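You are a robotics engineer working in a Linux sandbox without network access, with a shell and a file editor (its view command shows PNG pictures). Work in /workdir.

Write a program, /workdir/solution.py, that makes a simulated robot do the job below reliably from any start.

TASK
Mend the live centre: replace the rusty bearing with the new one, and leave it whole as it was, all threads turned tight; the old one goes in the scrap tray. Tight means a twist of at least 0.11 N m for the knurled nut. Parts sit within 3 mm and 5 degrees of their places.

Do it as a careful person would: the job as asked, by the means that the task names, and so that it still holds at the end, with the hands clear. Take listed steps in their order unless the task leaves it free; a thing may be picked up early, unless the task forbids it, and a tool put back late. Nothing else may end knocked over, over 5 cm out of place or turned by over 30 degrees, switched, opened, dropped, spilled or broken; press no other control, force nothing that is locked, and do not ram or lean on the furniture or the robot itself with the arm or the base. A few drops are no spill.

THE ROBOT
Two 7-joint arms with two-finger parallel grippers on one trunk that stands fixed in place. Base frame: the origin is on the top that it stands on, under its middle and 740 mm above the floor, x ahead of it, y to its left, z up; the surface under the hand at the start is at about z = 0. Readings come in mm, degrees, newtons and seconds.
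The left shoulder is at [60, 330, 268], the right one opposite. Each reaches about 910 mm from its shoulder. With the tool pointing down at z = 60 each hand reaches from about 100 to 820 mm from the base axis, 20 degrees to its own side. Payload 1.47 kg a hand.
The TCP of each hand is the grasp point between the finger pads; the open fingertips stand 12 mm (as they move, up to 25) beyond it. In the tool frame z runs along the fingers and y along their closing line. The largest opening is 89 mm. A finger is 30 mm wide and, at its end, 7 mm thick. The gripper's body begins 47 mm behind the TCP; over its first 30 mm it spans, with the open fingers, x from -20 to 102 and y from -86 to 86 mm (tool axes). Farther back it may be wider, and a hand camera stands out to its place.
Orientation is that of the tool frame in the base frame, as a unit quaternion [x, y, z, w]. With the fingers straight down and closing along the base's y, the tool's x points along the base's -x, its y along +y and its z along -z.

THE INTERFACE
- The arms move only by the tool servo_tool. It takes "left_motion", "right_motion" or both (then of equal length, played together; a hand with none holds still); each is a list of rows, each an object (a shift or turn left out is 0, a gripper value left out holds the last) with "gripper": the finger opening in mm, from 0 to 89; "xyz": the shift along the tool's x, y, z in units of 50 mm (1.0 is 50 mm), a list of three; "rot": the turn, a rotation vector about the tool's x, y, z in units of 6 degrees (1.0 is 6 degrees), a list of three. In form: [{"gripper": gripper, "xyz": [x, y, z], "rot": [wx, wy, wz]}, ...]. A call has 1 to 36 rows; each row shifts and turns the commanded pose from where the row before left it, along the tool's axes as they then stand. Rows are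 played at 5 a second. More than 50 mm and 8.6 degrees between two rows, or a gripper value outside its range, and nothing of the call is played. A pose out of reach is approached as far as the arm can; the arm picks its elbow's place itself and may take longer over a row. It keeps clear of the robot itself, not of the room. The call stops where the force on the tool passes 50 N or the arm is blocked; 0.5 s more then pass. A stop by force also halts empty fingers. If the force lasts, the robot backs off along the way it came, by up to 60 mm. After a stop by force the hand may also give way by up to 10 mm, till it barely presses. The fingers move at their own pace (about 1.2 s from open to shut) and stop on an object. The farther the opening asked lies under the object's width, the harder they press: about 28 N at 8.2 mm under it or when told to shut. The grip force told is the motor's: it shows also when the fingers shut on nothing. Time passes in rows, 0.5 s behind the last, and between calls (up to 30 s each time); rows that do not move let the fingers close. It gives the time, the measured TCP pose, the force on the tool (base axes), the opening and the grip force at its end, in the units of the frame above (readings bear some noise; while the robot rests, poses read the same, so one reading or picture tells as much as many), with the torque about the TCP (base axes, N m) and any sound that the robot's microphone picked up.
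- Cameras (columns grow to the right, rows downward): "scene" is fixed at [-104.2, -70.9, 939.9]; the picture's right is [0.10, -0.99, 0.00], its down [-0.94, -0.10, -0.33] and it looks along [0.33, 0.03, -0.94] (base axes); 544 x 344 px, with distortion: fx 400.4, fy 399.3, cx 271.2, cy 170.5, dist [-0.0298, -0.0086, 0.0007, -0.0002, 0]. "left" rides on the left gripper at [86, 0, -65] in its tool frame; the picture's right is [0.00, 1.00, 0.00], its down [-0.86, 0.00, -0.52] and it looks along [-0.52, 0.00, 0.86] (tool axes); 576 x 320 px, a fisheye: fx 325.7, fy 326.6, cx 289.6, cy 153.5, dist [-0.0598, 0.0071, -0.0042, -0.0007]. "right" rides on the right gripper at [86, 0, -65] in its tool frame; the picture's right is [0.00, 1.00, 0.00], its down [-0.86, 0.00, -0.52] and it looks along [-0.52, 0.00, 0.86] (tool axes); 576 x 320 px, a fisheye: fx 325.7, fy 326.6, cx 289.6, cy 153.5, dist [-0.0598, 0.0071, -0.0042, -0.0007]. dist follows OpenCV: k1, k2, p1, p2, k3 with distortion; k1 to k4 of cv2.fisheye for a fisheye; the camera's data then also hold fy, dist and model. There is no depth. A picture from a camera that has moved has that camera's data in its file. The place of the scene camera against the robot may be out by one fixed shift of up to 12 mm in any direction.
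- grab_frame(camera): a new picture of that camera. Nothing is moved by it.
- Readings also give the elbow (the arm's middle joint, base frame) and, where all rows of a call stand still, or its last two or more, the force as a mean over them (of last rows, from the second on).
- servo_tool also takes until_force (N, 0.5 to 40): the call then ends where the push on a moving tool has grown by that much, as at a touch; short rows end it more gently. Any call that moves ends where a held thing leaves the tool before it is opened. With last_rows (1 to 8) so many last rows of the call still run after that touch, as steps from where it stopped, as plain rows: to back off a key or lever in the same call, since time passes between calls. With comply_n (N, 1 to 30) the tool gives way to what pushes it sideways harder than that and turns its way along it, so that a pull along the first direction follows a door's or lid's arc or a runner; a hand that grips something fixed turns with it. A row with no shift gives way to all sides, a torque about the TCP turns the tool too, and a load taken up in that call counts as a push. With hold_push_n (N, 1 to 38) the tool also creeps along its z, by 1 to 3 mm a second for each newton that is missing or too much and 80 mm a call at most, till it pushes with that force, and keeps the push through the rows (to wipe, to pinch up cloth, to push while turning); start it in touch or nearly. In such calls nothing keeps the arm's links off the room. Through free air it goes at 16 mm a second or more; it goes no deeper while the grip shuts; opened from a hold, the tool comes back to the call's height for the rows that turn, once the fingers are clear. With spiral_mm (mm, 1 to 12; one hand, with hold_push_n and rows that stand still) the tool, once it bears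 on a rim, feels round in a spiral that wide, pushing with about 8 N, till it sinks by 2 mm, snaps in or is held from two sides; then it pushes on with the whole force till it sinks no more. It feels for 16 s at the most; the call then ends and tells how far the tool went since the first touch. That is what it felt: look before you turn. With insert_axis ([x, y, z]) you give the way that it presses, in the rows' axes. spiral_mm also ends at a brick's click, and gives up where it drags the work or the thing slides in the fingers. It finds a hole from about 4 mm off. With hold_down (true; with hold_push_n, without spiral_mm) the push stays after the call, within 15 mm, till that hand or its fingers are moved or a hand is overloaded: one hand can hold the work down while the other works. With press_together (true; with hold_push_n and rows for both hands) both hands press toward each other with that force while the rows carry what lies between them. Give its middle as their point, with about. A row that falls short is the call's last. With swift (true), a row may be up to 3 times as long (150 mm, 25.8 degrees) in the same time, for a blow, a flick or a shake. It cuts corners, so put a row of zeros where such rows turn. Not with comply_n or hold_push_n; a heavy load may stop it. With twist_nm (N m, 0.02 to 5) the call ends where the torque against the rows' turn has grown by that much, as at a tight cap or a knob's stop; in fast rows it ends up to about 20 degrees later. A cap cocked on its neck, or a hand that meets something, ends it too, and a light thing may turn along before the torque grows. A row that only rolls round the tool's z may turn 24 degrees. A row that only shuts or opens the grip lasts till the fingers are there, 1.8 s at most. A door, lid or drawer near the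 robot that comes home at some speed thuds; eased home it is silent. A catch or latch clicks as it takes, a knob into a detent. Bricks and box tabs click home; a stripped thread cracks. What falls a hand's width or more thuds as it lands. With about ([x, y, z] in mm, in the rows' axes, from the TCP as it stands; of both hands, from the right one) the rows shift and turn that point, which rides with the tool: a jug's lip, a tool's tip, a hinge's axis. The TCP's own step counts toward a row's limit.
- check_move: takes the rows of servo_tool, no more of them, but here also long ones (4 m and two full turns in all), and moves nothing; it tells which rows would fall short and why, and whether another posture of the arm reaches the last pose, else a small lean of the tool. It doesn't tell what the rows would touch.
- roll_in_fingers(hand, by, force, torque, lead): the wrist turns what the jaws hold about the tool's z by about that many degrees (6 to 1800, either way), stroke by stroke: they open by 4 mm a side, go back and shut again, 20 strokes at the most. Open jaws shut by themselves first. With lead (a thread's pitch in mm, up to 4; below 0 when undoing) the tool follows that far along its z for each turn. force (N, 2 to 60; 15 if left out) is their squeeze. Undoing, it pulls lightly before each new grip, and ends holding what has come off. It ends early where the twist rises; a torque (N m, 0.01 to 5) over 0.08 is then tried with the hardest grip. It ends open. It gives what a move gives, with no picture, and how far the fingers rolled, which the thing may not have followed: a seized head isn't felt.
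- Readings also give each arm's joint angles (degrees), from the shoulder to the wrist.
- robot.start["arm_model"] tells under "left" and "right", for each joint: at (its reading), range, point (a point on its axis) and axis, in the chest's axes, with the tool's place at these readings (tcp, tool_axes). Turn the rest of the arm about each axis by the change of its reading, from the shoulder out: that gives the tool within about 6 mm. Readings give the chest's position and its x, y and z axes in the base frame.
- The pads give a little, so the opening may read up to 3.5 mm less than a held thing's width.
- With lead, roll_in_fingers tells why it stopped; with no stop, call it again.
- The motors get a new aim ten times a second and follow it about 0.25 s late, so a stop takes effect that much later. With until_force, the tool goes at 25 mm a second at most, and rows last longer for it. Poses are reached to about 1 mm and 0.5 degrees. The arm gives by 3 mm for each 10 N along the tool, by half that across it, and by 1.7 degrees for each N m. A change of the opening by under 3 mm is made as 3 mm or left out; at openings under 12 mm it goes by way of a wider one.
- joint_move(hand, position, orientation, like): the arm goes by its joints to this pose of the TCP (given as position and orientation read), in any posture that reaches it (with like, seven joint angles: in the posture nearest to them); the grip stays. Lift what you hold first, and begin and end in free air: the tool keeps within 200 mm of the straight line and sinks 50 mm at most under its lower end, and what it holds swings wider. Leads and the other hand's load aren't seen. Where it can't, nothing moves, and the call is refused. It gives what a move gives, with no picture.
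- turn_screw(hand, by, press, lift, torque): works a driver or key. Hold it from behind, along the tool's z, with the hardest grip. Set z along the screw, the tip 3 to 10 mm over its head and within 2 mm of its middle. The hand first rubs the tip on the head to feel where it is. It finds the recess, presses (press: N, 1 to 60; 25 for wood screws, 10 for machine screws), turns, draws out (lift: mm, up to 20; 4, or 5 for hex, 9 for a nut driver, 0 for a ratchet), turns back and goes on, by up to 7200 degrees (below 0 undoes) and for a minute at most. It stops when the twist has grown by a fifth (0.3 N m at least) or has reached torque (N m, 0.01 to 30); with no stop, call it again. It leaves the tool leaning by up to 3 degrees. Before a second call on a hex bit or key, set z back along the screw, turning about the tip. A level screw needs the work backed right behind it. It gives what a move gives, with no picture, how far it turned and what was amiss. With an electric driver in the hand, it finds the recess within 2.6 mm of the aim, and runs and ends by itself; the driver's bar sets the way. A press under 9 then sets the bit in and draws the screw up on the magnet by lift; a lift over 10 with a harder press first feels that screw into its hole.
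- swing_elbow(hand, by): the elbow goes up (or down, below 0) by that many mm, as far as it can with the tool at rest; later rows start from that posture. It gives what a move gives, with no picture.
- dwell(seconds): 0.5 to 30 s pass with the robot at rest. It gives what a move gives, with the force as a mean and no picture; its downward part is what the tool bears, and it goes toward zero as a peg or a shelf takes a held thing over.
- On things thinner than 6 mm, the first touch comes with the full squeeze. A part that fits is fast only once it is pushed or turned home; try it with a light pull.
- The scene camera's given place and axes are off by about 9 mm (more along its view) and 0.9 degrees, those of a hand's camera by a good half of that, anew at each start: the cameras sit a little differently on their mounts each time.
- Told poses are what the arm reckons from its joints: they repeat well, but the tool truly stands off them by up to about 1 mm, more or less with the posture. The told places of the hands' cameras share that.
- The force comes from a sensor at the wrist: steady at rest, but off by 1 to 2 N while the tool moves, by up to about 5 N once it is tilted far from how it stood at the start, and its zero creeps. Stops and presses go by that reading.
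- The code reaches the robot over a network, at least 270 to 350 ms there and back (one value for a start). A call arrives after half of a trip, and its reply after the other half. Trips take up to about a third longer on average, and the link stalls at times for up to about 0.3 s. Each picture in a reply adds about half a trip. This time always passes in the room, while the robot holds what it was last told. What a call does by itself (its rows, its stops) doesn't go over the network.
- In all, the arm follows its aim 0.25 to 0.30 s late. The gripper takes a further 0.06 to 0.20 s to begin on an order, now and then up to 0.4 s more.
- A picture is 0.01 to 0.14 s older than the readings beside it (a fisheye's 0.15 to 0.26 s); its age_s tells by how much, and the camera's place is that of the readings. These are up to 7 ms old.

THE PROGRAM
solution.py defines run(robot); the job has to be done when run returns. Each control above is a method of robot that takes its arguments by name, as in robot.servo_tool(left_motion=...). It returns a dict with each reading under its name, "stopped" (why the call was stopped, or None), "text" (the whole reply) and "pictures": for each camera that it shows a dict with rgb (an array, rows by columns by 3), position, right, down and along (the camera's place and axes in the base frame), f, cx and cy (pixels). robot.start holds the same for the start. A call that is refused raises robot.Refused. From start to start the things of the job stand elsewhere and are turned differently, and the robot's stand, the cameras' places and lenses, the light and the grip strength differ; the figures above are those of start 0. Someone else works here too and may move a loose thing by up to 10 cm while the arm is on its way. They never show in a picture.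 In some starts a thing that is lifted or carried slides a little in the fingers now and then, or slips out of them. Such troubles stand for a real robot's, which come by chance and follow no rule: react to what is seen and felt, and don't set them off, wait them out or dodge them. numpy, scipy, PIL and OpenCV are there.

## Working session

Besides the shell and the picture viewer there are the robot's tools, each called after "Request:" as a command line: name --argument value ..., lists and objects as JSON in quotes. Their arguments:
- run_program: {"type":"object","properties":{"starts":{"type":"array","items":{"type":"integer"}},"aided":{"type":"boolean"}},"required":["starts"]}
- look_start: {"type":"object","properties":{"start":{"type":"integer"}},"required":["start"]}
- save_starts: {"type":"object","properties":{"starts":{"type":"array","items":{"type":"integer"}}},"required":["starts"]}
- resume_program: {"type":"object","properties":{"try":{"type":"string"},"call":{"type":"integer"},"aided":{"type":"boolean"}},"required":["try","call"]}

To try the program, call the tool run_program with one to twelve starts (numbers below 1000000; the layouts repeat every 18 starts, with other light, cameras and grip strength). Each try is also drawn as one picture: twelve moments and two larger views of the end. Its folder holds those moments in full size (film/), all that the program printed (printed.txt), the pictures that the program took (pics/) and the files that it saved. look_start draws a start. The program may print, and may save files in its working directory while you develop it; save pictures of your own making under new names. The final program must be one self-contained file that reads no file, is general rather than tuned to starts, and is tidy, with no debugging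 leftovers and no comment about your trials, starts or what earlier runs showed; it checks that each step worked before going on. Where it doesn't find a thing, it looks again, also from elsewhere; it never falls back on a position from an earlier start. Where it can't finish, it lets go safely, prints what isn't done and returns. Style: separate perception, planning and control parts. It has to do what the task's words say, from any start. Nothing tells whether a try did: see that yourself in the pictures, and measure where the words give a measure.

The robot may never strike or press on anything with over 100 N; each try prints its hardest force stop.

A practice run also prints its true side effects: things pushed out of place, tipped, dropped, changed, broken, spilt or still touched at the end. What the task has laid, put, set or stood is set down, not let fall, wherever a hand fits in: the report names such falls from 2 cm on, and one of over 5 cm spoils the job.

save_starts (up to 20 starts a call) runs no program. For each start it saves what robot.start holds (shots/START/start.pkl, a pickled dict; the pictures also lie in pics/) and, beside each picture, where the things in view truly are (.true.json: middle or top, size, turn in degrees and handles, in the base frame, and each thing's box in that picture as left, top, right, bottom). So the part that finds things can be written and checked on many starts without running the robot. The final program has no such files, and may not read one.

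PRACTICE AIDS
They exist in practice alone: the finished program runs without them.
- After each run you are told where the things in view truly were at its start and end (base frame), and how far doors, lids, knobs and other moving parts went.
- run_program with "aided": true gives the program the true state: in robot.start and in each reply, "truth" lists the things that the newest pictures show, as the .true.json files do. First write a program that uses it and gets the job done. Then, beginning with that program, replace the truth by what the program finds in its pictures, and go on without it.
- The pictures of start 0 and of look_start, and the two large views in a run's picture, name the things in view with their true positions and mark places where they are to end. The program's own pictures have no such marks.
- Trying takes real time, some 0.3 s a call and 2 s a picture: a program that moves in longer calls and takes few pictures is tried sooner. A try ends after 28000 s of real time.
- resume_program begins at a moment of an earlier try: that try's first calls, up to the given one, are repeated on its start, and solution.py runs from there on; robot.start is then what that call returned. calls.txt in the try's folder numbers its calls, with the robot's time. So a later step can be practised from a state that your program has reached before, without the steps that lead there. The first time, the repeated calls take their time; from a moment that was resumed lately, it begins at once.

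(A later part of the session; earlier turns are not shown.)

View /workdir/pics/leaf.png

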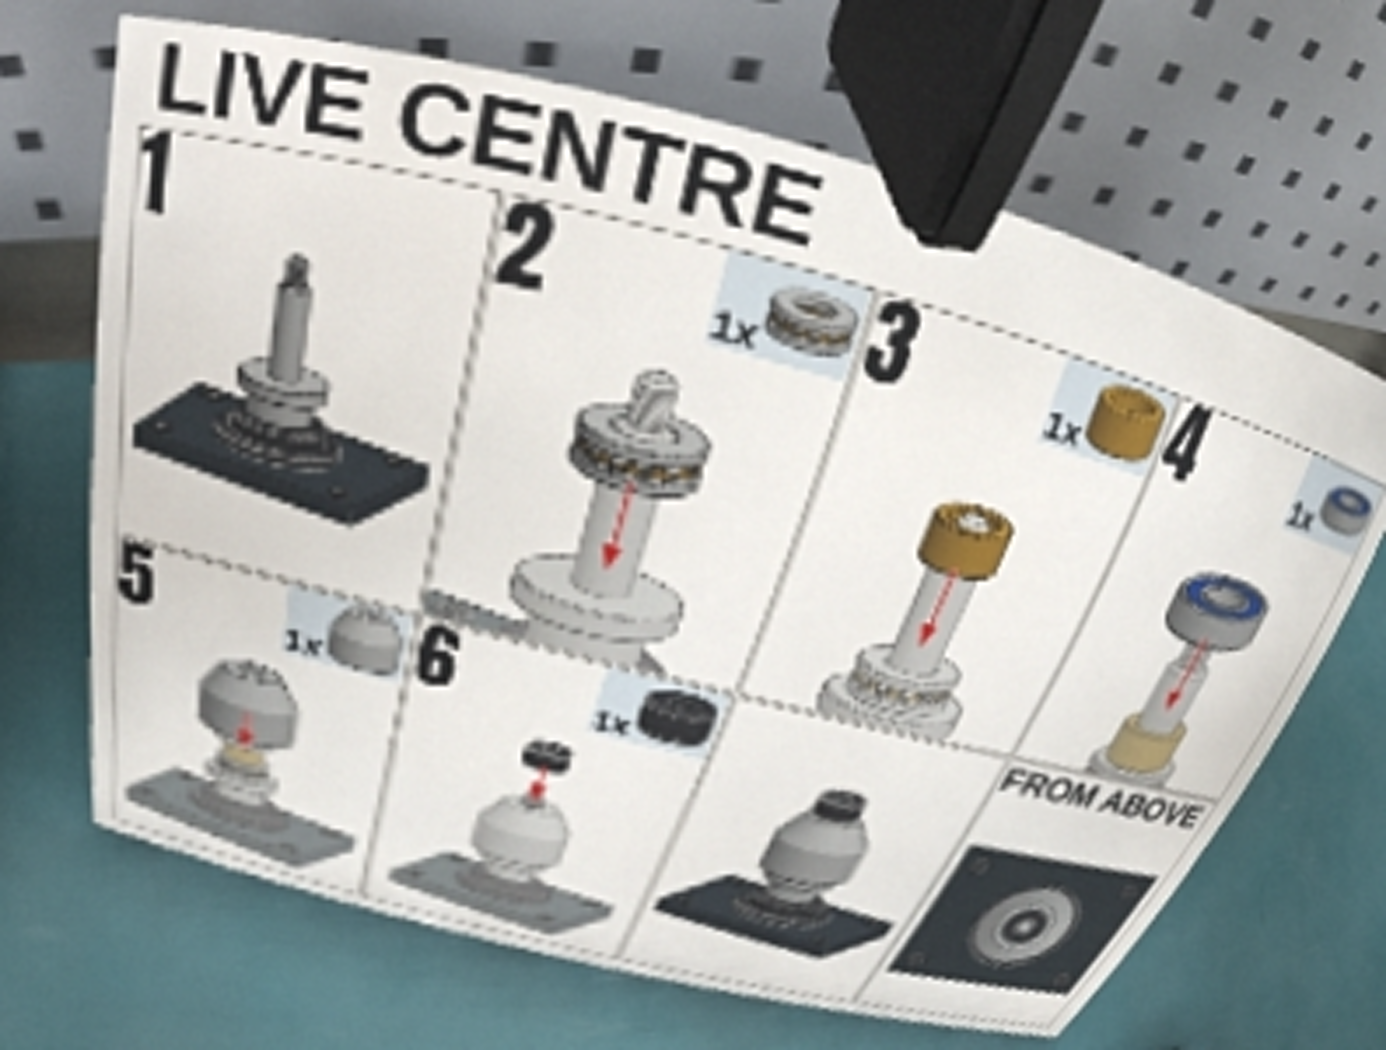

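```bash
mkdir -p /workdir/dev; cd /workdir; cat > dev/base.py <<'EOF'
import math, time, json, pickle
import numpy as np, cv2
from scipy.spatial.transform import Rotation as Rot

def down(yaw):
    return Rot.from_euler('z', yaw, degrees=True) * Rot.from_quat([0,1,0,0])

class Dev:
    def __init__(s, robot):
        s.r=robot; s.last=robot.start; s.n=0; s.truth={}
        s.note(robot.start)
    def note(s, rep):
        if 'left_position' in rep: s.last=rep
        tr=rep.get('truth')
        if tr:
            for t in (tr['things'] if isinstance(tr,dict) else tr): s.truth[t['name']]=t
        return rep
    def pose(s,h):
        return np.array(s.last[h+'_position'],float), Rot.from_quat(s.last[h+'_orientation'])
    def rows(s,h,p,R=None,step=40,ang=8,grip=None,n=None):
        p0,R0=s.pose(h); p=np.array(p,float)
        if R is None: R=R0
        rv=(R0.inv()*R).as_rotvec()
        if n is None: n=max(1,math.ceil(np.linalg.norm(p-p0)/step),math.ceil(np.degrees(np.linalg.norm(rv))/ang))
        out=[];Rk=R0
        for i in range(n):
            row={'xyz':(Rk.inv().apply((p-p0)/n)/50).tolist(),'rot':(np.degrees(rv)/n/6).tolist()}
            if grip is not None: row['gripper']=grip
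            out.append(row); Rk=Rk*Rot.from_rotvec(rv/n)
        return out
    def servo(s,h,rows,**k):
        t=time.time()
        rep=s.note(s.r.servo_tool(**{h+'_motion':rows},**k))
        s.show(h,rep,time.time()-t)
        return rep
    def show(s,h,rep,dt=0):
        print(f"t={rep['t']} real={dt:.1f}",h,rep[h+'_position'],np.round((Rot.from_quat(rep[h+'_orientation'])*down(0).inv()).as_euler('xyz',degrees=True),1),'F',rep[h+'_contact_force'],'T',rep[h+'_ft_torque'],'op',rep[h+'_opening'],rep[h+'_grip_force'],'q',rep[h+'_joint angles'],'stop',rep['stopped'],list(rep.get('pictures',{})))
    def move(s,h,p,R=None,step=40,ang=8,grip=None,n=None,**k):
        rows=s.rows(h,p,R,step,ang,grip,n)
        for i in range(0,len(rows),36):
            rep=s.servo(h,rows[i:i+36],**k)
        return rep
    def grip(s,h,g):
        return s.servo(h,[{'gripper':g}])
    def pic(s,c,name):
        t=time.time()
        rep=s.note(s.r.grab_frame(camera=c))
        p=rep['pictures'][c]
        pickle.dump({'pic':p,'truth':rep.get('truth'),'last':{k:v for k,v in s.last.items() if k not in('pictures',)}},open(name+'.pkl','wb'))
        cv2.imwrite(name+'.png',p['rgb'][:,:,::-1])
        print('pic',name,f'{time.time()-t:.1f}')
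        return p
EOF
cat > dev/e1.py <<'EOF'
def run(robot):
    d=Dev(robot)
    print(robot.start.get('truth'))
    h='left'
    c=np.array(d.truth['knurled nut']['centre'])
    rep=d.move(h,[c[0],c[1],300],down(0)); print(rep['text']); print(rep.keys())
    d.pic(h,'a300')
    d.move(h,[c[0],c[1],200],down(0)); d.pic(h,'a200')
    d.move(h,[c[0],c[1],150],down(0)); d.pic(h,'a150')
    rep=robot.grab_frame(camera='scene'); print(rep['text'], rep.keys())
    rep=robot.check_move(left_motion=d.rows(h,[c[0]-100,c[1]+250,100],down(0),n=4)); print(rep)
    d.move(h,[c[0],c[1],109],down(0),step=20); d.pic(h,'a109')
    d.grip(h,40); d.pic(h,'a109g40')
    t=time.time()
    rep=d.note(robot.roll_in_fingers(hand=h,by=-1800,force=30,lead=-1.5)); print(rep['text'],time.time()-t)
    d.pic(h,'rolled')
    print(d.truth)
EOF
cat dev/base.py dev/e1.py > solution.py
```

```text
(no output)
```

Request:
run_program --starts '[0]' --aided true

```text
start 0: the program ran to its end; ended at 74 s after 14 calls; force stops 0; side effects: none; picture: runs/003_start0/film.png
truly, at the start (base frame, mm): new bearing middle [349.0, -7.0, 6.0], turned -149.0 degrees; steel cone middle [225.0, 40.0, 74.0], turned -90.0 degrees; knurled nut middle [225.0, 40.0, 107.0], turned -90.0 degrees; centre scrap top [155.0, -136.0, 4.0], turned -71.0 degrees; leaflet middle [534.0, -14.0, 133.0], turned -90.0 degrees; scrap tray middle [155.0, -136.0, 14.0], turned -71.0 degrees; bearing box middle [580.0, -290.0, 11.0], turned -104.0 degrees
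truly, at the end (base frame, mm): new bearing middle [349.0, -7.0, 6.0], turned -149.0 degrees; steel cone middle [225.0, 40.0, 74.0], turned -90.0 degrees; knurled nut middle [225.0, 40.0, 110.0], turned 27.0 degrees; centre scrap top [155.0, -136.0, 4.0], turned -71.0 degrees; scrap tray middle [155.0, -136.0, 14.0], turned -71.0 degrees; leaflet middle [534.0, -14.0, 133.0], turned -90.0 degrees; bearing box middle [580.0, -290.0, 11.0], turned -104.0 degrees
.0, -14.0, 133.0], 'size': [420.0, 193.0, 265.0], 'yaw': -90.0, 'tilt': 0, 'foot_top_z': [0.0, 265.0]}, {'name': 'bearing box', 'centre': [580.0, -290.0, 11.0], 'size': [56.0, 50.0, 22.0], 'yaw': -104.0, 'tilt': 0, 'foot_top_z': [0.0, 22.0]}], 'pictures': {}}
t=8.0 real=0.3 left [225.3, 40.6, 109.0] [ 0.1 -0.3 -0. ] F [-0.3, -0.3, 0.1] T [0.05, -0.05, 0.0] op 88.8 0.0 q [67.0, -15.1, -6.8, 154.2, -3.1, 40.8, -117.3] stop None []
pic a109 0.7
t=10.9 real=1.1 left [225.4, 40.0, 111.7] [ 0.1 -0.3 -0. ] F [-1.6, 2.7, 6.2] T [0.09, 0.01, -0.01] op 44.9 14.8 q [67.0, -15.4, -6.8, 154.0, -3.2, 41.2, -117.2] stop None []
pic a109g40 0.9
t: 73.2
left_position: [224.5, 40.6, 126.1]
left_orientation: [0.414, 0.91, 0.003, -0.007]
left_contact_force: [0.1, 0.1, 0.4]
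left_mean force: [0.11, 0.05, 0.47]
left_ft_torque: [-0.01, 0.01, 0.0]
left_opening: 41.6
left_grip_force: 0.1
left_joint angles: [8.9, -26.5, 51.9, 151.1, 27.3, 50.3, 170.2]
left_elbow: [-47.0, 305.0, 544.8]
right_position: [352.1, -172.3, 326.2]
right_orientation: [0.0, 1.0, -0.001, 0.0]
right_contact_force: [0.0, 0.1, 0.0]
right_mean force: [-0.05, -0.03, -0.03]
right_ft_torque: [-0.01, 0.0, 0.0]
right_opening: 88.8
right_grip_force: 0.2
right_joint angles: [61.5, -32.3, -24.7, 127.2, -13.1, 82.9, -138.1]
right_elbow: [23.9, -443.0, 541.0]
chest position: [-0.0, 0.1, 267.9]
chest axes: [[1.0, 0.0, 0.0], [0.0, 1.0, 0.0], [0.0, 0.0, 1.0]]
fingers rolled: -851.0
strokes: 6 21.272528171539307
pic rolled 0.8
{'new bearing': {'name': 'new bearing', 'centre': [349.0, -7.0, 6.0], 'size': [32.0, 32.0, 12.0], 'yaw': -149.0, 'tilt': 0, 'foot_top_z': [0.0, 12.0]}, 'steel cone': {'name': 'steel cone', 'centre': [225.0, 40.0, 74.0], 'size': [57.0, 57.0, 47.0], 'yaw': -90.0, 'tilt': 0, 'foot_top_z': [51.0, 98.0]}, 'knurled nut': {'name': 'knurled nut', 'centre': [225.0, 40.0, 110.0], 'size': [27.0, 27.0, 16.0], 'yaw': 27.0, 'tilt': 0, 'foot_top_z': [102.0, 118.0]}, 'centre scrap': {'name': 'centre scrap', 'top': [155.0, -136.0, 4.0], 'size': [134.0, 94.0], 'yaw': -71.0}, 'leaflet': {'name': 'leaflet', 'centre': [534.0, -14.0, 133.0], 'size': [420.0, 193.0, 265.0], 'yaw': -90.0, 'tilt': 0, 'foot_top_z': [0.0, 265.0]}, 'scrap tray': {'name': 'scrap tray', 'centre': [155.0, -136.0, 14.0], 'size': [140.0, 100.0, 28.0], 'yaw': -71.0, 'tilt': 0, 'foot_top_z': [0.0, 28.0]}, 'bearing box': {'name': 'bearing box', 'centre': [580.0, -290.0, 11.0], 'size': [56.0, 50.0, 22.0], 'yaw': -104.0, 'tilt': 0, 'foot_top_z': [0.0, 22.0]}}
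```

```bash
cd /workdir; ls -R runs/003_start0 | head -50; cut -c1-400 runs/003_start0/printed.txt | grep -v "^right_\|^chest\|^left_"; cat runs/003_start0/calls.txt | cut -c1-200; python3 -c "
import cv2, numpy as np
n=['a300','a200','a150','a109','a109g40','rolled']
ims=[cv2.resize(cv2.imread(f'runs/003_start0/{k}.png'),None,fx=1.5,fy=1.5,interpolation=cv2.INTER_CUBIC) for k in n]
cv2.imwrite('pics/m.png',np.vstack([np.hstack(ims[i:i+2]) for i in (0,2,4)]))
"
```

```text
runs/003_start0:
a109.pkl
a109.png
a109g40.pkl
a109g40.png
a150.pkl
a150.png
a200.pkl
a200.png
a300.pkl
a300.png
calls.txt
film
film.png
pics
printed.txt
rolled.pkl
rolled.png
solution.py

runs/003_start0/film:
00_0s.png
01_0s.png
02_5s.png
03_5s.png
04_6s.png
05_6s.png
06_11s.png
07_11s.png
08_73s.png
09_73s.png
10_74s.png
11_74s.png

runs/003_start0/pics:
000_left.json
000_left.png
000_right.json
000_right.png
000_scene.json
000_scene.png
002_left.json
002_left.png
004_left.json
004_left.png
007_left.json
007_left.png
008_scene.json
008_scene.png
011_left.json
[{'name': 'new bearing', 'centre': [349.0, -7.0, 6.0], 'size': [32.0, 32.0, 12.0], 'yaw': -149.0, 'tilt': 0, 'foot_top_z': [0.0, 12.0]}, {'name': 'steel cone', 'centre': [225.0, 40.0, 74.0], 'size': [57.0, 57.0, 47.0], 'yaw': -90.0, 'tilt': 0, 'foot_top_z': [51.0, 98.0]}, {'name': 'knurled nut', 'centre': [225.0, 40.0, 107.0], 'size': [27.0, 27.0, 16.0], 'yaw': -90.0, 'tilt': 0, 'foot_top_z': [99.
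t=1.7 real=0.4 left [224.5, 39.7, 299.9] [ 0.1 -0.1 -0. ] F [0.1, 0.0, 0.0] T [0.0, 0.03, -0.01] op 88.8 0.0 q [67.9, -28.6, -5.8, 131.8, -3.0, 76.8, -116.5] stop None []
t: 1.7
left joints allow a turn about the tool's z of: [120.0, -340.0]
dict_keys(['stopped', 'text', 't', 'left_position', 'left_orientation', 'left_contact_force', 'left_ft_torque', 'left_opening', 'left_grip_force', 'left_joint angles', 'left_elbow', 'right_position', 'right_orientation', 'right_contact_force', 'right_ft_torque', 'right_opening', 'right_grip_force', 'right_joint angles', 'right_elbow', "left joints allow a turn about the tool's z of", 'chest positi
pic a300 0.7
t=3.6 real=0.4 left [224.7, 40.3, 200.0] [0.1 0.1 0. ] F [-0.2, -0.4, -0.1] T [0.07, -0.04, 0.0] op 88.8 0.1 q [67.3, -25.1, -6.4, 145.7, -3.2, 59.4, -116.9] stop None []
pic a200 0.6
t=5.3 real=0.3 left [225.0, 39.3, 150.2] [-0.1  0.2 -0. ] F [-0.2, 0.0, 0.2] T [0.0, -0.02, 0.0] op 88.8 0.0 q [67.2, -20.4, -6.8, 150.8, -2.8, 49.5, -117.4] stop None []
pic a150 0.7
taken dict_keys(['stopped', 'text', 'taken', 'truth', 'pictures'])
{'stopped': None, 'text': 'left hand would fall short: row 4 (row 4: joint 2, 4 at its end (1 is at the shoulder); short by 63.0 mm and 0.0 degrees; no clear posture reaches the last pose from here)', 'left hand would fall short': 'row 4 (row 4: joint 2, 4 at its end (1 is at the shoulder); short by 63.0 mm and 0.0 degrees; no clear posture reaches the last pose from here)', 'truth': [{'name': 'ne
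t=8.0 real=0.3 left [225.3, 40.6, 109.0] [ 0.1 -0.3 -0. ] F [-0.3, -0.3, 0.1] T [0.05, -0.05, 0.0] op 88.8 0.0 q [67.0, -15.1, -6.8, 154.2, -3.1, 40.8, -117.3] stop None []
pic a109 0.7
t=10.9 real=1.1 left [225.4, 40.0, 111.7] [ 0.1 -0.3 -0. ] F [-1.6, 2.7, 6.2] T [0.09, 0.01, -0.01] op 44.9 14.8 q [67.0, -15.4, -6.8, 154.0, -3.2, 41.2, -117.2] stop None []
pic a109g40 0.9
t: 73.2
fingers rolled: -851.0
strokes: 6 21.272528171539307
pic rolled 0.8
{'new bearing': {'name': 'new bearing', 'centre': [349.0, -7.0, 6.0], 'size': [32.0, 32.0, 12.0], 'yaw': -149.0, 'tilt': 0, 'foot_top_z': [0.0, 12.0]}, 'steel cone': {'name': 'steel cone', 'centre': [225.0, 40.0, 74.0], 'size': [57.0, 57.0, 47.0], 'yaw': -90.0, 'tilt': 0, 'foot_top_z': [51.0, 98.0]}, 'knurled nut': {'name': 'knurled nut', 'centre': [225.0, 40.0, 110.0], 'size': [27.0, 27.0, 16.0],
1 1.7 s servo_tool
2 2.0 s grab_frame
3 3.6 s servo_tool
4 3.9 s grab_frame
5 5.3 s servo_tool
6 5.6 s grab_frame
7 6.1 s grab_frame
8 6.6 s check_move
9 8.0 s servo_tool
10 8.3 s grab_frame
11 10.9 s servo_tool
12 11.2 s grab_frame
13 73.2 s roll_in_fingers
14 73.5 s grab_frame
```

View /workdir/pics/m.png

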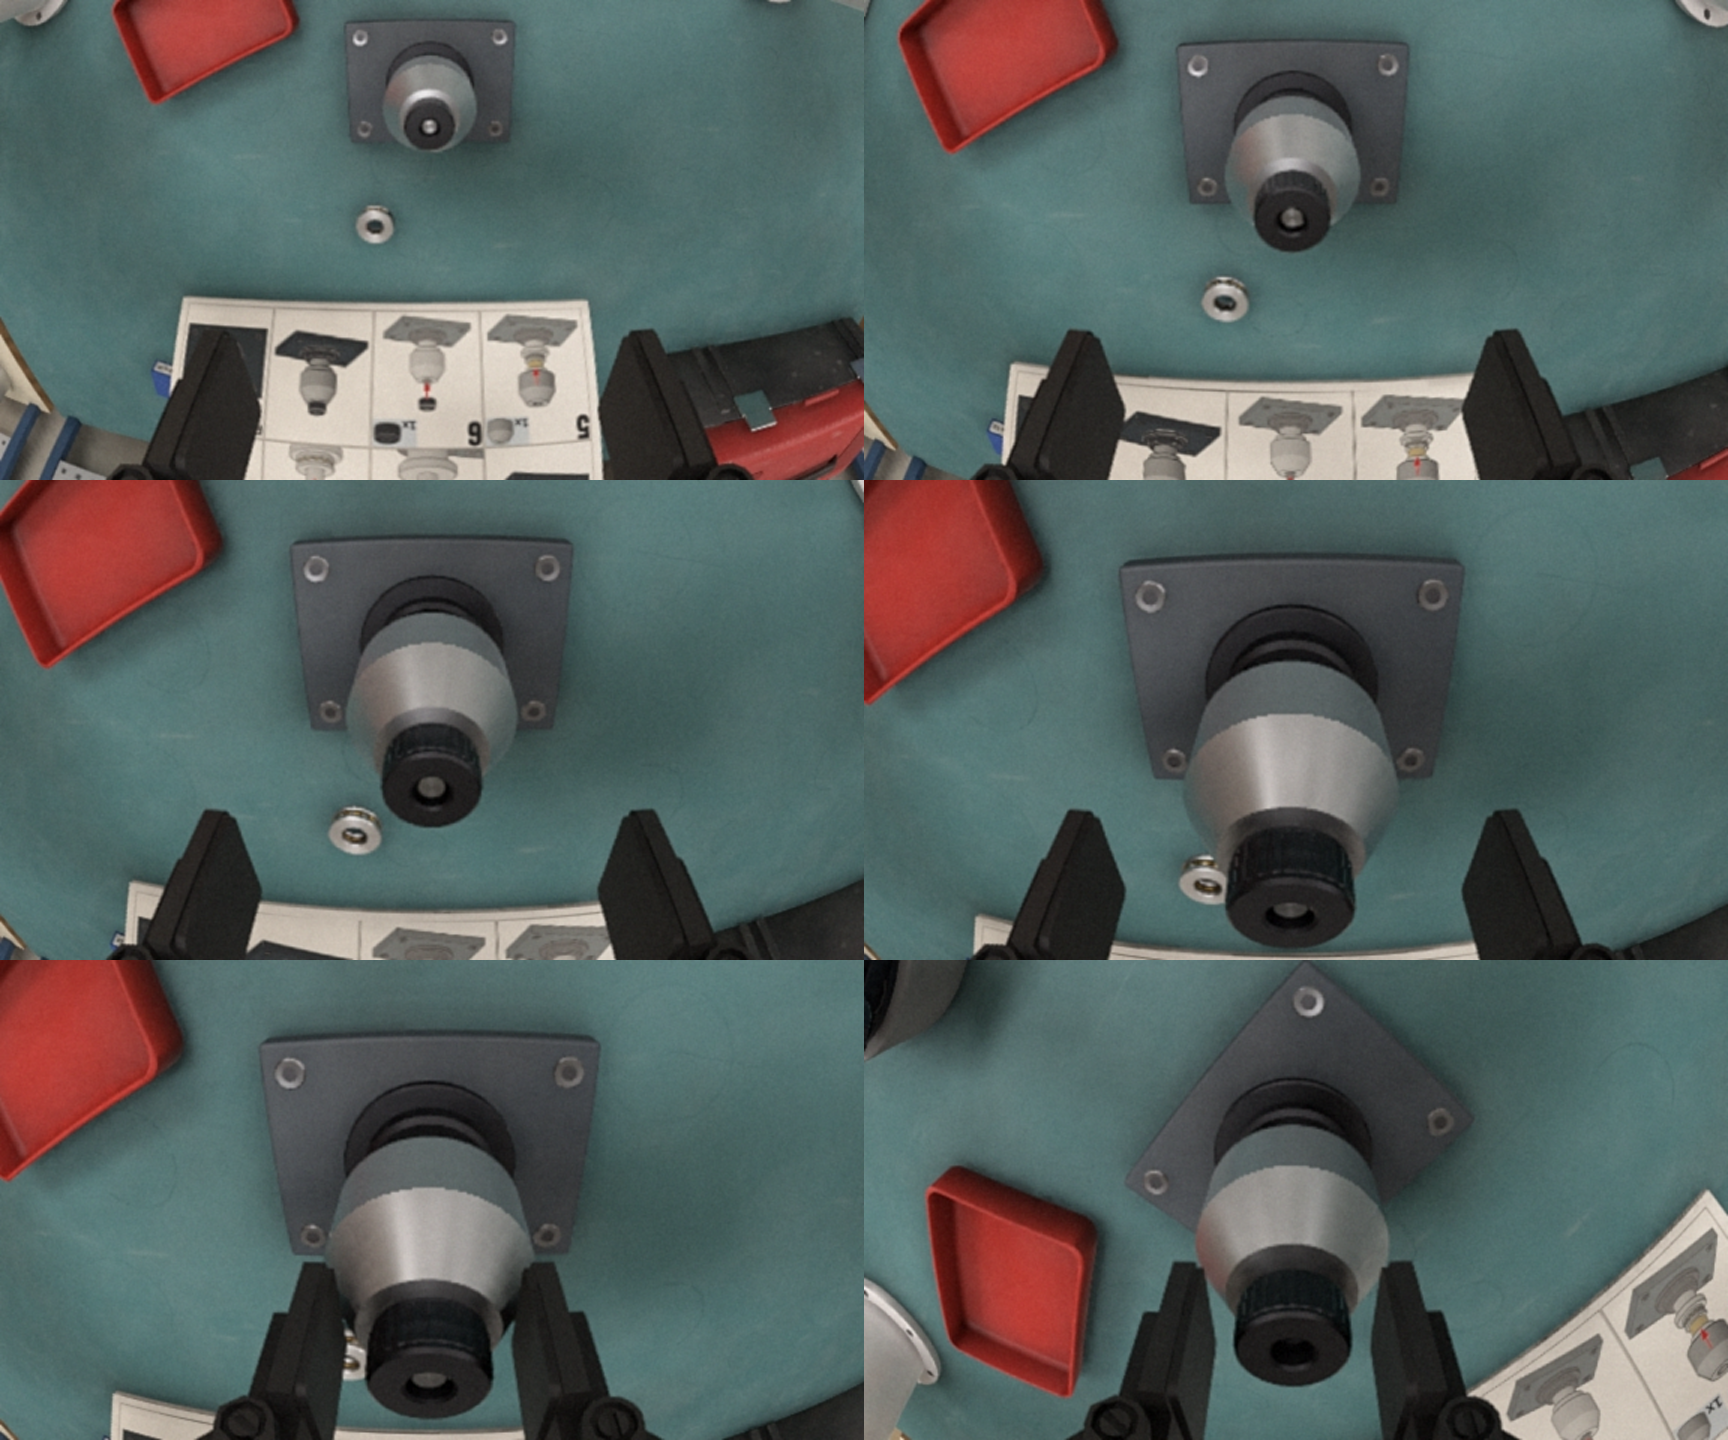

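View /workdir/runs/003_start0/film.png

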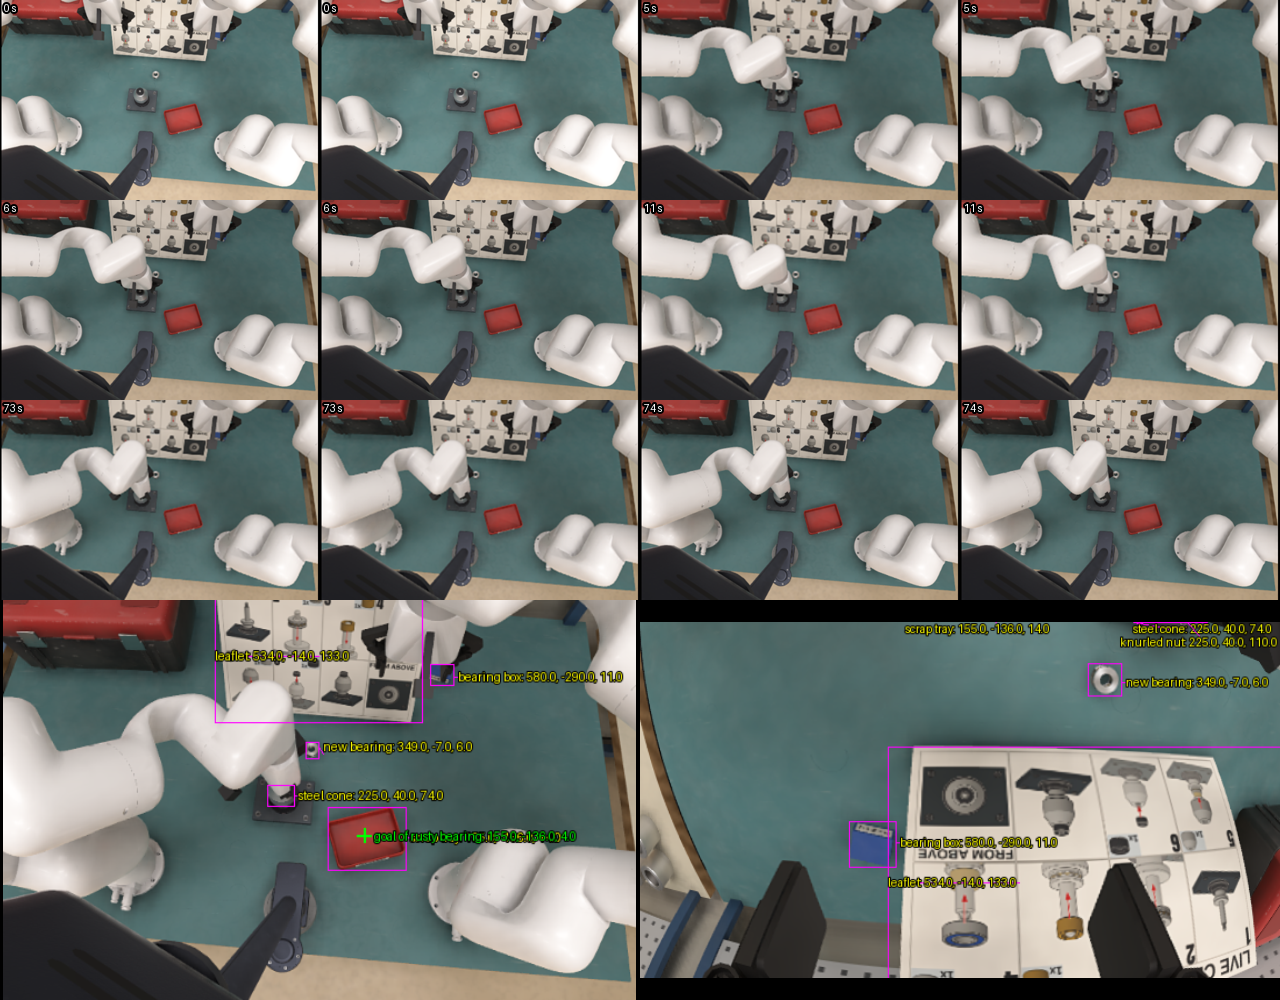

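```bash
cd /workdir; cat > dev/e2.py <<'EOF'
def ext(op): return 12+math.sqrt(55**2-(35.465-(89-op)/2)**2)-42.04
def short(rep): return ' | '.join(l for l in rep['text'].split('\n') if not l.startswith(('right_','chest','left_elbow')))
def tr(d):
    print({k:(v.get('centre'),v.get('size'),v.get('yaw'),v.get('tilt'),v.get('foot_top_z')) for k,v in d.truth.items() if k not in('leaflet','bearing box','centre scrap','scrap tray')})
def run(robot):
    d=Dev(robot)
    h='left'
    c=np.array([225,40.])
    d.move(h,[*c,128.5],down(0))
    for i in range(3):
        t=time.time()
        rep=d.note(robot.roll_in_fingers(hand=h,by=-1800,force=20,lead=-1.25)); print(short(rep),time.time()-t)
        d.pic(h,f'rolled{i}'); tr(d)
        if rep['left_grip_force']>3: break
    p,R=d.pose(h)
    d.move(h,p+[0,0,30]); d.pic(h,'nutup'); tr(d)
    d.move(h,[330,140,160],down(0)); d.pic(h,'nutcarry');
    d.move(h,[330,140,40],down(0));
    d.move(h,[330,140,20],down(0),step=3,until_force=4); d.pic(h,'nutdown'); tr(d)
    d.grip(h,45)
    d.move(h,[330,140,170],down(0),grip=45); d.pic(h,'nutlying'); tr(d)
    d.move(h,[*c,170],down(0),grip=89); d.pic(h,'cone170')
    d.move(h,[*c,56+ext(57)],down(0),step=25); d.pic(h,'conegrip0')
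    d.grip(h,48); d.pic(h,'conegrip1')
    d.move(h,[*c,56+ext(57)+70],down(0),step=8,until_force=15); d.pic(h,'coneup'); tr(d)
    d.move(h,[330,230,150],down(0)); d.pic(h,'conecarry')
    d.move(h,[330,230,40],down(0));
    d.move(h,[330,230,15],down(0),step=3,until_force=4); d.pic(h,'conedown'); tr(d)
    d.grip(h,80)
    d.move(h,[330,230,170],down(0)); d.pic(h,'conelying')
    d.move(h,[*c,170],down(0),grip=60); d.pic(h,'stack170'); tr(d)
    d.move(h,[*c,140],down(0),grip=60); d.pic(h,'stack140'); tr(d)
    R=down(0)*Rot.from_euler('y',35,degrees=True)
    d.move(h,[c[0]+10,c[1],160],R,grip=89); d.pic(h,'stackside'); tr(d)
EOF
cat dev/base.py dev/e2.py > solution.py
```

```text
(no output)
```

Request:
resume_program --try "003_start0" --call 13 --aided true

```text
start 0: the program ran to its end; ended at 304 s after 39 calls; force stops 0; side effects: none; picture: runs/004_start0/film.png
truly, at the start (base frame, mm): new bearing middle [349.0, -7.0, 6.0], turned -149.0 degrees; steel cone middle [225.0, 40.0, 74.0], turned -90.0 degrees; knurled nut middle [225.0, 40.0, 107.0], turned -90.0 degrees; centre scrap top [155.0, -136.0, 4.0], turned -71.0 degrees; leaflet middle [534.0, -14.0, 133.0], turned -90.0 degrees; scrap tray middle [155.0, -136.0, 14.0], turned -71.0 degrees; bearing box middle [580.0, -290.0, 11.0], turned -104.0 degrees
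truly, at the end (base frame, mm): new bearing middle [349.0, -7.0, 6.0], turned -149.0 degrees; steel cone middle [225.0, 40.0, 74.0], turned -90.0 degrees; knurled nut middle [333.0, 91.0, 8.0], turned 76.0 degrees; centre scrap top [155.0, -136.0, 4.0], turned -71.0 degrees; leaflet middle [534.0, -14.0, 133.0], turned -90.0 degrees; scrap tray middle [155.0, -136.0, 14.0], turned -71.0 degrees; bearing box middle [580.0, -290.0, 11.0], turned -104.0 degrees
truly, parts that move: tool box lid turns from 0 (shut) to 105 (open) degrees: -0 at the start, -0 to -0 on the way, -0 at the end
 ([349.0, -7.0, 6.0], [32.0, 32.0, 12.0], -149.0, 0, [0.0, 12.0]), 'steel cone': ([225.0, 40.0, 74.0], [57.0, 57.0, 47.0], -90.0, 0, [51.0, 98.0]), 'knurled nut': ([333.0, 91.0, 8.0], [27.0, 27.0, 16.0], 76.0, 180, [0.0, 16.0]), 'tool box lid': ([619.0, 510.0, 167.0], None, None, None, None), 'tool box': ([620.0, 510.0, 62.0], [400.0, 208.0, 123.0], -88.0, 0, [0.0, 123.0])}
t=296.1 real=0.4 left [330.4, 230.1, 23.4] [ 0.1 -0.   0.2] F [-0.4, 0.0, 0.4] T [0.0, -0.07, 0.0] op 79.5 0.1 q [-56.0, -61.5, 89.8, 158.6, 78.5, 63.6, 148.2] stop None []
t=297.7 real=0.4 left [329.6, 230.5, 169.5] [-0.  -0.5  0.1] F [-0.3, 0.2, 0.2] T [-0.04, -0.05, 0.0] op 79.5 0.0 q [-47.9, -66.9, 57.5, 152.5, 51.6, 82.7, 155.3] stop None []
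pic conelying 0.6
t=299.8 real=0.4 left [260.2, 106.1, 170.3] [ 0.1  0.  -0.2] F [-0.4, 0.0, 0.0] T [0.0, -0.05, -0.01] op 59.7 0.0 q [-31.7, -79.5, 61.2, 148.4, 59.8, 95.4, 175.6] stop None []
pic stack170 0.5
{'new bearing': ([349.0, -7.0, 6.0], [32.0, 32.0, 12.0], -149.0, 0, [0.0, 12.0]), 'steel cone': ([225.0, 40.0, 74.0], [57.0, 57.0, 47.0], -90.0, 0, [51.0, 98.0]), 'knurled nut': ([333.0, 91.0, 8.0], [27.0, 27.0, 16.0], 76.0, 180, [0.0, 16.0]), 'tool box lid': ([619.0, 510.0, 167.0], None, None, None, None), 'tool box': ([620.0, 510.0, 62.0], [400.0, 208.0, 123.0], -88.0, 0, [0.0, 123.0])}
t=301.3 real=0.3 left [260.6, 106.6, 170.3] [-0.1  0.2 -0.1] F [-0.3, 0.1, 0.1] T [-0.01, -0.05, -0.01] op 59.7 0.1 q [-31.9, -79.3, 61.1, 148.4, 59.8, 95.4, 175.4] stop None []
pic stack140 0.6
{'new bearing': ([349.0, -7.0, 6.0], [32.0, 32.0, 12.0], -149.0, 0, [0.0, 12.0]), 'steel cone': ([225.0, 40.0, 74.0], [57.0, 57.0, 47.0], -90.0, 0, [51.0, 98.0]), 'knurled nut': ([333.0, 91.0, 8.0], [27.0, 27.0, 16.0], 76.0, 180, [0.0, 16.0]), 'tool box lid': ([619.0, 510.0, 167.0], None, None, None, None), 'tool box': ([620.0, 510.0, 62.0], [400.0, 208.0, 123.0], -88.0, 0, [0.0, 123.0])}
t=303.4 real=0.4 left [260.6, 106.6, 170.3] [-0.1  0.2 -0.2] F [-0.4, 0.1, 0.1] T [0.0, -0.06, 0.0] op 88.4 0.0 q [-31.9, -79.3, 61.1, 148.4, 59.8, 95.4, 175.4] stop None []
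pic stackside 0.5
{'new bearing': ([349.0, -7.0, 6.0], [32.0, 32.0, 12.0], -149.0, 0, [0.0, 12.0]), 'steel cone': ([225.0, 40.0, 74.0], [57.0, 57.0, 47.0], -90.0, 0, [51.0, 98.0]), 'knurled nut': ([333.0, 91.0, 8.0], [27.0, 27.0, 16.0], 76.0, 180, [0.0, 16.0]), 'tool box lid': ([619.0, 510.0, 167.0], None, None, None, None), 'tool box': ([620.0, 510.0, 62.0], [400.0, 208.0, 123.0], -88.0, 0, [0.0, 123.0])}
```

```bash
cd /workdir; cut -c1-620 runs/004_start0/printed.txt | sed "s/'new bearing[^)]*), //; s/, 'tool box lid.*//" ; cat > dev/mont.py <<'EOF'
import sys,cv2,numpy as np,os
run=sys.argv[1]; names=sys.argv[2:]
sc=float(os.environ.get('SC',1)); cols=int(os.environ.get('COLS',3))
ims=[]
for k in names:
    f=f'runs/{run}/{k}.png'
    im=cv2.imread(f)
    if im is None: print('missing',f); continue
    im=cv2.resize(im,(int(576*sc),int(320*sc)),interpolation=cv2.INTER_CUBIC if sc>=1 else cv2.INTER_AREA)
    cv2.putText(im,k,(4,14),cv2.FONT_HERSHEY_SIMPLEX,.5,(0,255,255),1); ims.append(im)
while len(ims)%cols: ims.append(ims[0]*0)
cv2.imwrite('pics/m.png',np.vstack([np.hstack(ims[i:i+cols]) for i in range(0,len(ims),cols)]))
EOF
python3 dev/mont.py 004_start0 rolled0 rolled1 rolled2 nutup nutcarry nutdown nutlying cone170 conegrip1
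```

```text
t=75.2 real=0.5 left [225.3, 40.5, 127.8] [  0.2   0.1 -10.7] F [0.2, 0.4, 0.3] T [-0.05, 0.02, 0.01] op 41.6 0.2 q [-26.4, -84.9, 70.8, 145.5, 70.9, 96.5, 175.4] stop None []
t: 149.0 | left_position: [225.0, 40.1, 132.5] | left_orientation: [0.263, 0.965, -0.006, 0.001] | left_contact_force: [0.0, 0.5, 0.3] | left_mean force: [-0.12, 0.57, 0.26] | left_ft_torque: [-0.07, 0.0, 0.0] | left_opening: 40.9 | left_grip_force: 0.1 | left_joint angles: [-10.7, -49.0, 67.6, 149.0, 50.8, 65.4, 170.1] | fingers rolled: -880.0 | strokes: 6 20.013890504837036
pic rolled0 0.8
{'steel cone': ([225.0, 40.0, 74.0], [57.0, 57.0, 47.0], -90.0, 0, [51.0, 98.0]), 'knurled nut': ([225.0, 40.0, 114.0], [27.0, 27.0, 16.0], -170.0, 0, [106.0, 122.0])}
t: 228.1 | left_position: [224.7, 40.2, 134.6] | left_orientation: [1.0, -0.021, 0.003, 0.007] | left_contact_force: [-0.7, 0.4, -0.4] | left_mean force: [-0.52, 0.51, -0.22] | left_ft_torque: [-0.07, -0.11, -0.01] | left_opening: 41.2 | left_grip_force: 0.1 | left_joint angles: [24.4, -23.5, 36.4, 152.5, 18.9, 47.5, 43.2] | fingers rolled: -629.0 | strokes: 7 22.968458890914917
pic rolled1 0.8
{'steel cone': ([225.0, 40.0, 74.0], [57.0, 57.0, 47.0], -90.0, 0, [51.0, 98.0]), 'knurled nut': ([225.0, 40.0, 116.0], [27.0, 27.0, 16.0], 5.0, 0, [108.0, 124.0])}
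t: 268.1 | left_position: [224.2, 40.9, 140.8] | left_orientation: [0.36, 0.933, -0.002, 0.004] | left_contact_force: [0.1, 0.6, -0.8] | left_ft_torque: [-0.08, 0.02, -0.01] | left_opening: 27.1 | left_grip_force: 27.6 | left_joint angles: [0.4, -37.1, 58.7, 150.1, 37.8, 57.2, 168.3] | fingers rolled: -322.0 | strokes: 6 | stopped: it has come off its thread and is still held 11.465290784835815
pic rolled2 0.9
{'steel cone': ([225.0, 40.0, 74.0], [57.0, 57.0, 47.0], -90.0, 0, [51.0, 98.0]), 'knurled nut': ([225.0, 41.0, 121.0], [27.0, 27.0, 16.0], 169.0, 2, [112.0, 129.0])}
t=269.6 real=0.4 left [224.9, 41.3, 169.9] [ -0.1  -0.4 -42.2] F [0.1, 0.4, -1.1] T [-0.04, 0.04, -0.01] op 27.1 27.2 q [1.5, -40.0, 54.4, 147.4, 35.9, 63.2, 168.4] stop None []
pic nutup 0.6
{'steel cone': ([225.0, 40.0, 74.0], [57.0, 57.0, 47.0], -90.0, 0, [51.0, 98.0]), 'knurled nut': ([225.0, 41.0, 151.0], [27.0, 27.0, 16.0], 169.0, 2, [143.0, 160.0])}
t=271.6 real=0.7 left [294.6, 106.5, 164.3] [ -0.3  -0.2 -14. ] F [-0.4, 0.0, 0.4] T [0.0, -0.07, -0.01] op 0.0 15.3 q [-23.0, -50.3, 60.0, 148.1, 45.4, 70.0, 172.1] stop stopped in row 5 (left hand): the held thing left the tool; the commanded pose is now the measured one []
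pic nutcarry 0.7
t=273.7 real=0.5 left [329.7, 139.3, 40.3] [0.  0.  0.1] F [-0.7, 0.0, 0.0] T [-0.01, -0.1, 0.0] op 0.0 15.7 q [-47.5, -44.0, 90.0, 152.1, 64.2, 50.5, 170.0] stop None []
t=276.0 real=0.7 left [329.8, 140.9, 24.3] [-0.1 -0.1  0.1] F [-0.3, -0.1, 0.8] T [-0.03, -0.06, 0.0] op 0.0 15.2 q [-50.8, -43.5, 94.8, 152.0, 67.3, 47.9, 168.1] stop stopped in row 7 (left hand): the force on the tool changed by as much as was asked; the commanded pose now lies on the row's line, as far along as the tool got []
pic nutdown 0.7
{'steel cone': ([225.0, 40.0, 74.0], [57.0, 57.0, 47.0], -90.0, 0, [51.0, 98.0]), 'knurled nut': ([333.0, 98.0, 8.0], [27.0, 27.0, 16.0], 80.0, 180, [0.0, 16.0])}
t=278.3 real=0.7 left [329.9, 140.5, 23.9] [-0.1 -0.1  0.1] F [0.1, 0.6, 0.2] T [-0.07, 0.02, 0.0] op 44.6 0.1 q [-50.9, -43.4, 95.0, 152.0, 67.4, 47.9, 168.0] stop None []
t=279.9 real=0.5 left [330.1, 139.5, 170.5] [ 0.1 -0.2  0.1] F [0.1, 0.6, -0.2] T [-0.08, 0.01, -0.01] op 44.9 0.0 q [-35.6, -53.8, 61.9, 145.8, 47.7, 73.9, 175.6] stop None []
pic nutlying 0.6
{'steel cone': ([225.0, 40.0, 74.0], [57.0, 57.0, 47.0], -90.0, 0, [51.0, 98.0]), 'knurled nut': ([333.0, 91.0, 8.0], [27.0, 27.0, 16.0], 76.0, 180, [0.0, 16.0])}
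t=282.2 real=0.4 left [286.4, 97.7, 170.6] [ 0.1  0.1 -0.3] F [-0.1, 0.6, 0.3] T [-0.09, -0.02, -0.01] op 88.4 0.1 q [-35.6, -73.2, 63.8, 144.7, 59.1, 90.5, 175.4] stop None []
pic cone170 0.6
t=283.7 real=0.3 left [286.4, 97.8, 170.6] [ 0.1  0.1 -0.3] F [0.0, 0.7, 0.1] T [-0.09, 0.0, 0.0] op 88.4 0.1 q [-35.6, -73.2, 63.8, 144.7, 59.1, 90.5, 175.4] stop None []
pic conegrip0 0.5
t=285.8 real=0.3 left [286.4, 97.8, 170.5] [ 0.1  0.1 -0.3] F [-0.2, 0.6, 0.3] T [-0.09, -0.03, 0.0] op 48.5 0.1 q [-35.6, -73.2, 63.8, 144.7, 59.1, 90.5, 175.4] stop None []
pic conegrip1 0.5
t=287.3 real=0.3 left [286.4, 97.8, 170.5] [ 0.1  0.1 -0.3] F [-0.1, 0.7, 0.2] T [-0.1, -0.01, -0.01] op 48.5 0.1 q [-35.6, -73.2, 63.8, 144.7, 59.1, 90.5, 175.4] stop None []
pic coneup 0.5
{'steel cone': ([225.0, 40.0, 74.0], [57.0, 57.0, 47.0], -90.0, 0, [51.0, 98.0]), 'knurled nut': ([333.0, 91.0, 8.0], [27.0, 27.0, 16.0], 76.0, 180, [0.0, 16.0])}
t=289.6 real=0.4 left [330.0, 231.1, 149.6] [-0.1  0.2  0.2] F [0.1, 0.3, -0.3] T [-0.05, 0.02, 0.0] op 48.5 0.0 q [-48.8, -66.6, 61.2, 153.9, 54.5, 80.9, 154.4] stop None []
pic conecarry 0.5
t=291.5 real=0.4 left [329.4, 229.3, 40.2] [ 0.1  0.1 -0.3] F [-0.5, 0.1, 0.2] T [-0.02, -0.06, 0.0] op 48.5 0.0 q [-53.6, -62.3, 85.2, 158.9, 74.8, 66.0, 149.3] stop None []
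t=294.0 real=0.6 left [330.4, 229.9, 23.4] [0.  0.  0.2] F [-0.7, -0.3, 1.0] T [-0.02, -0.09, 0.0] op 48.8 0.4 q [-56.0, -61.4, 89.8, 158.6, 78.6, 63.6, 148.2] stop stopped in row 8 (left hand): the force on the tool changed by as much as was asked; the commanded pose now lies on the row's line, as far along as the tool got []
pic conedown 0.6
{'steel cone': ([225.0, 40.0, 74.0], [57.0, 57.0, 47.0], -90.0, 0, [51.0, 98.0]), 'knurled nut': ([333.0, 91.0, 8.0], [27.0, 27.0, 16.0], 76.0, 180, [0.0, 16.0])
t=296.1 real=0.4 left [330.4, 230.1, 23.4] [ 0.1 -0.   0.2] F [-0.4, 0.0, 0.4] T [0.0, -0.07, 0.0] op 79.5 0.1 q [-56.0, -61.5, 89.8, 158.6, 78.5, 63.6, 148.2] stop None []
t=297.7 real=0.4 left [329.6, 230.5, 169.5] [-0.  -0.5  0.1] F [-0.3, 0.2, 0.2] T [-0.04, -0.05, 0.0] op 79.5 0.0 q [-47.9, -66.9, 57.5, 152.5, 51.6, 82.7, 155.3] stop None []
pic conelying 0.6
t=299.8 real=0.4 left [260.2, 106.1, 170.3] [ 0.1  0.  -0.2] F [-0.4, 0.0, 0.0] T [0.0, -0.05, -0.01] op 59.7 0.0 q [-31.7, -79.5, 61.2, 148.4, 59.8, 95.4, 175.6] stop None []
pic stack170 0.5
{'steel cone': ([225.0, 40.0, 74.0], [57.0, 57.0, 47.0], -90.0, 0, [51.0, 98.0]), 'knurled nut': ([333.0, 91.0, 8.0], [27.0, 27.0, 16.0], 76.0, 180, [0.0, 16.0])
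t=301.3 real=0.3 left [260.6, 106.6, 170.3] [-0.1  0.2 -0.1] F [-0.3, 0.1, 0.1] T [-0.01, -0.05, -0.01] op 59.7 0.1 q [-31.9, -79.3, 61.1, 148.4, 59.8, 95.4, 175.4] stop None []
pic stack140 0.6
{'steel cone': ([225.0, 40.0, 74.0], [57.0, 57.0, 47.0], -90.0, 0, [51.0, 98.0]), 'knurled nut': ([333.0, 91.0, 8.0], [27.0, 27.0, 16.0], 76.0, 180, [0.0, 16.0])
t=303.4 real=0.4 left [260.6, 106.6, 170.3] [-0.1  0.2 -0.2] F [-0.4, 0.1, 0.1] T [0.0, -0.06, 0.0] op 88.4 0.0 q [-31.9, -79.3, 61.1, 148.4, 59.8, 95.4, 175.4] stop None []
pic stackside 0.5
{'steel cone': ([225.0, 40.0, 74.0], [57.0, 57.0, 47.0], -90.0, 0, [51.0, 98.0]), 'knurled nut': ([333.0, 91.0, 8.0], [27.0, 27.0, 16.0], 76.0, 180, [0.0, 16.0])
```

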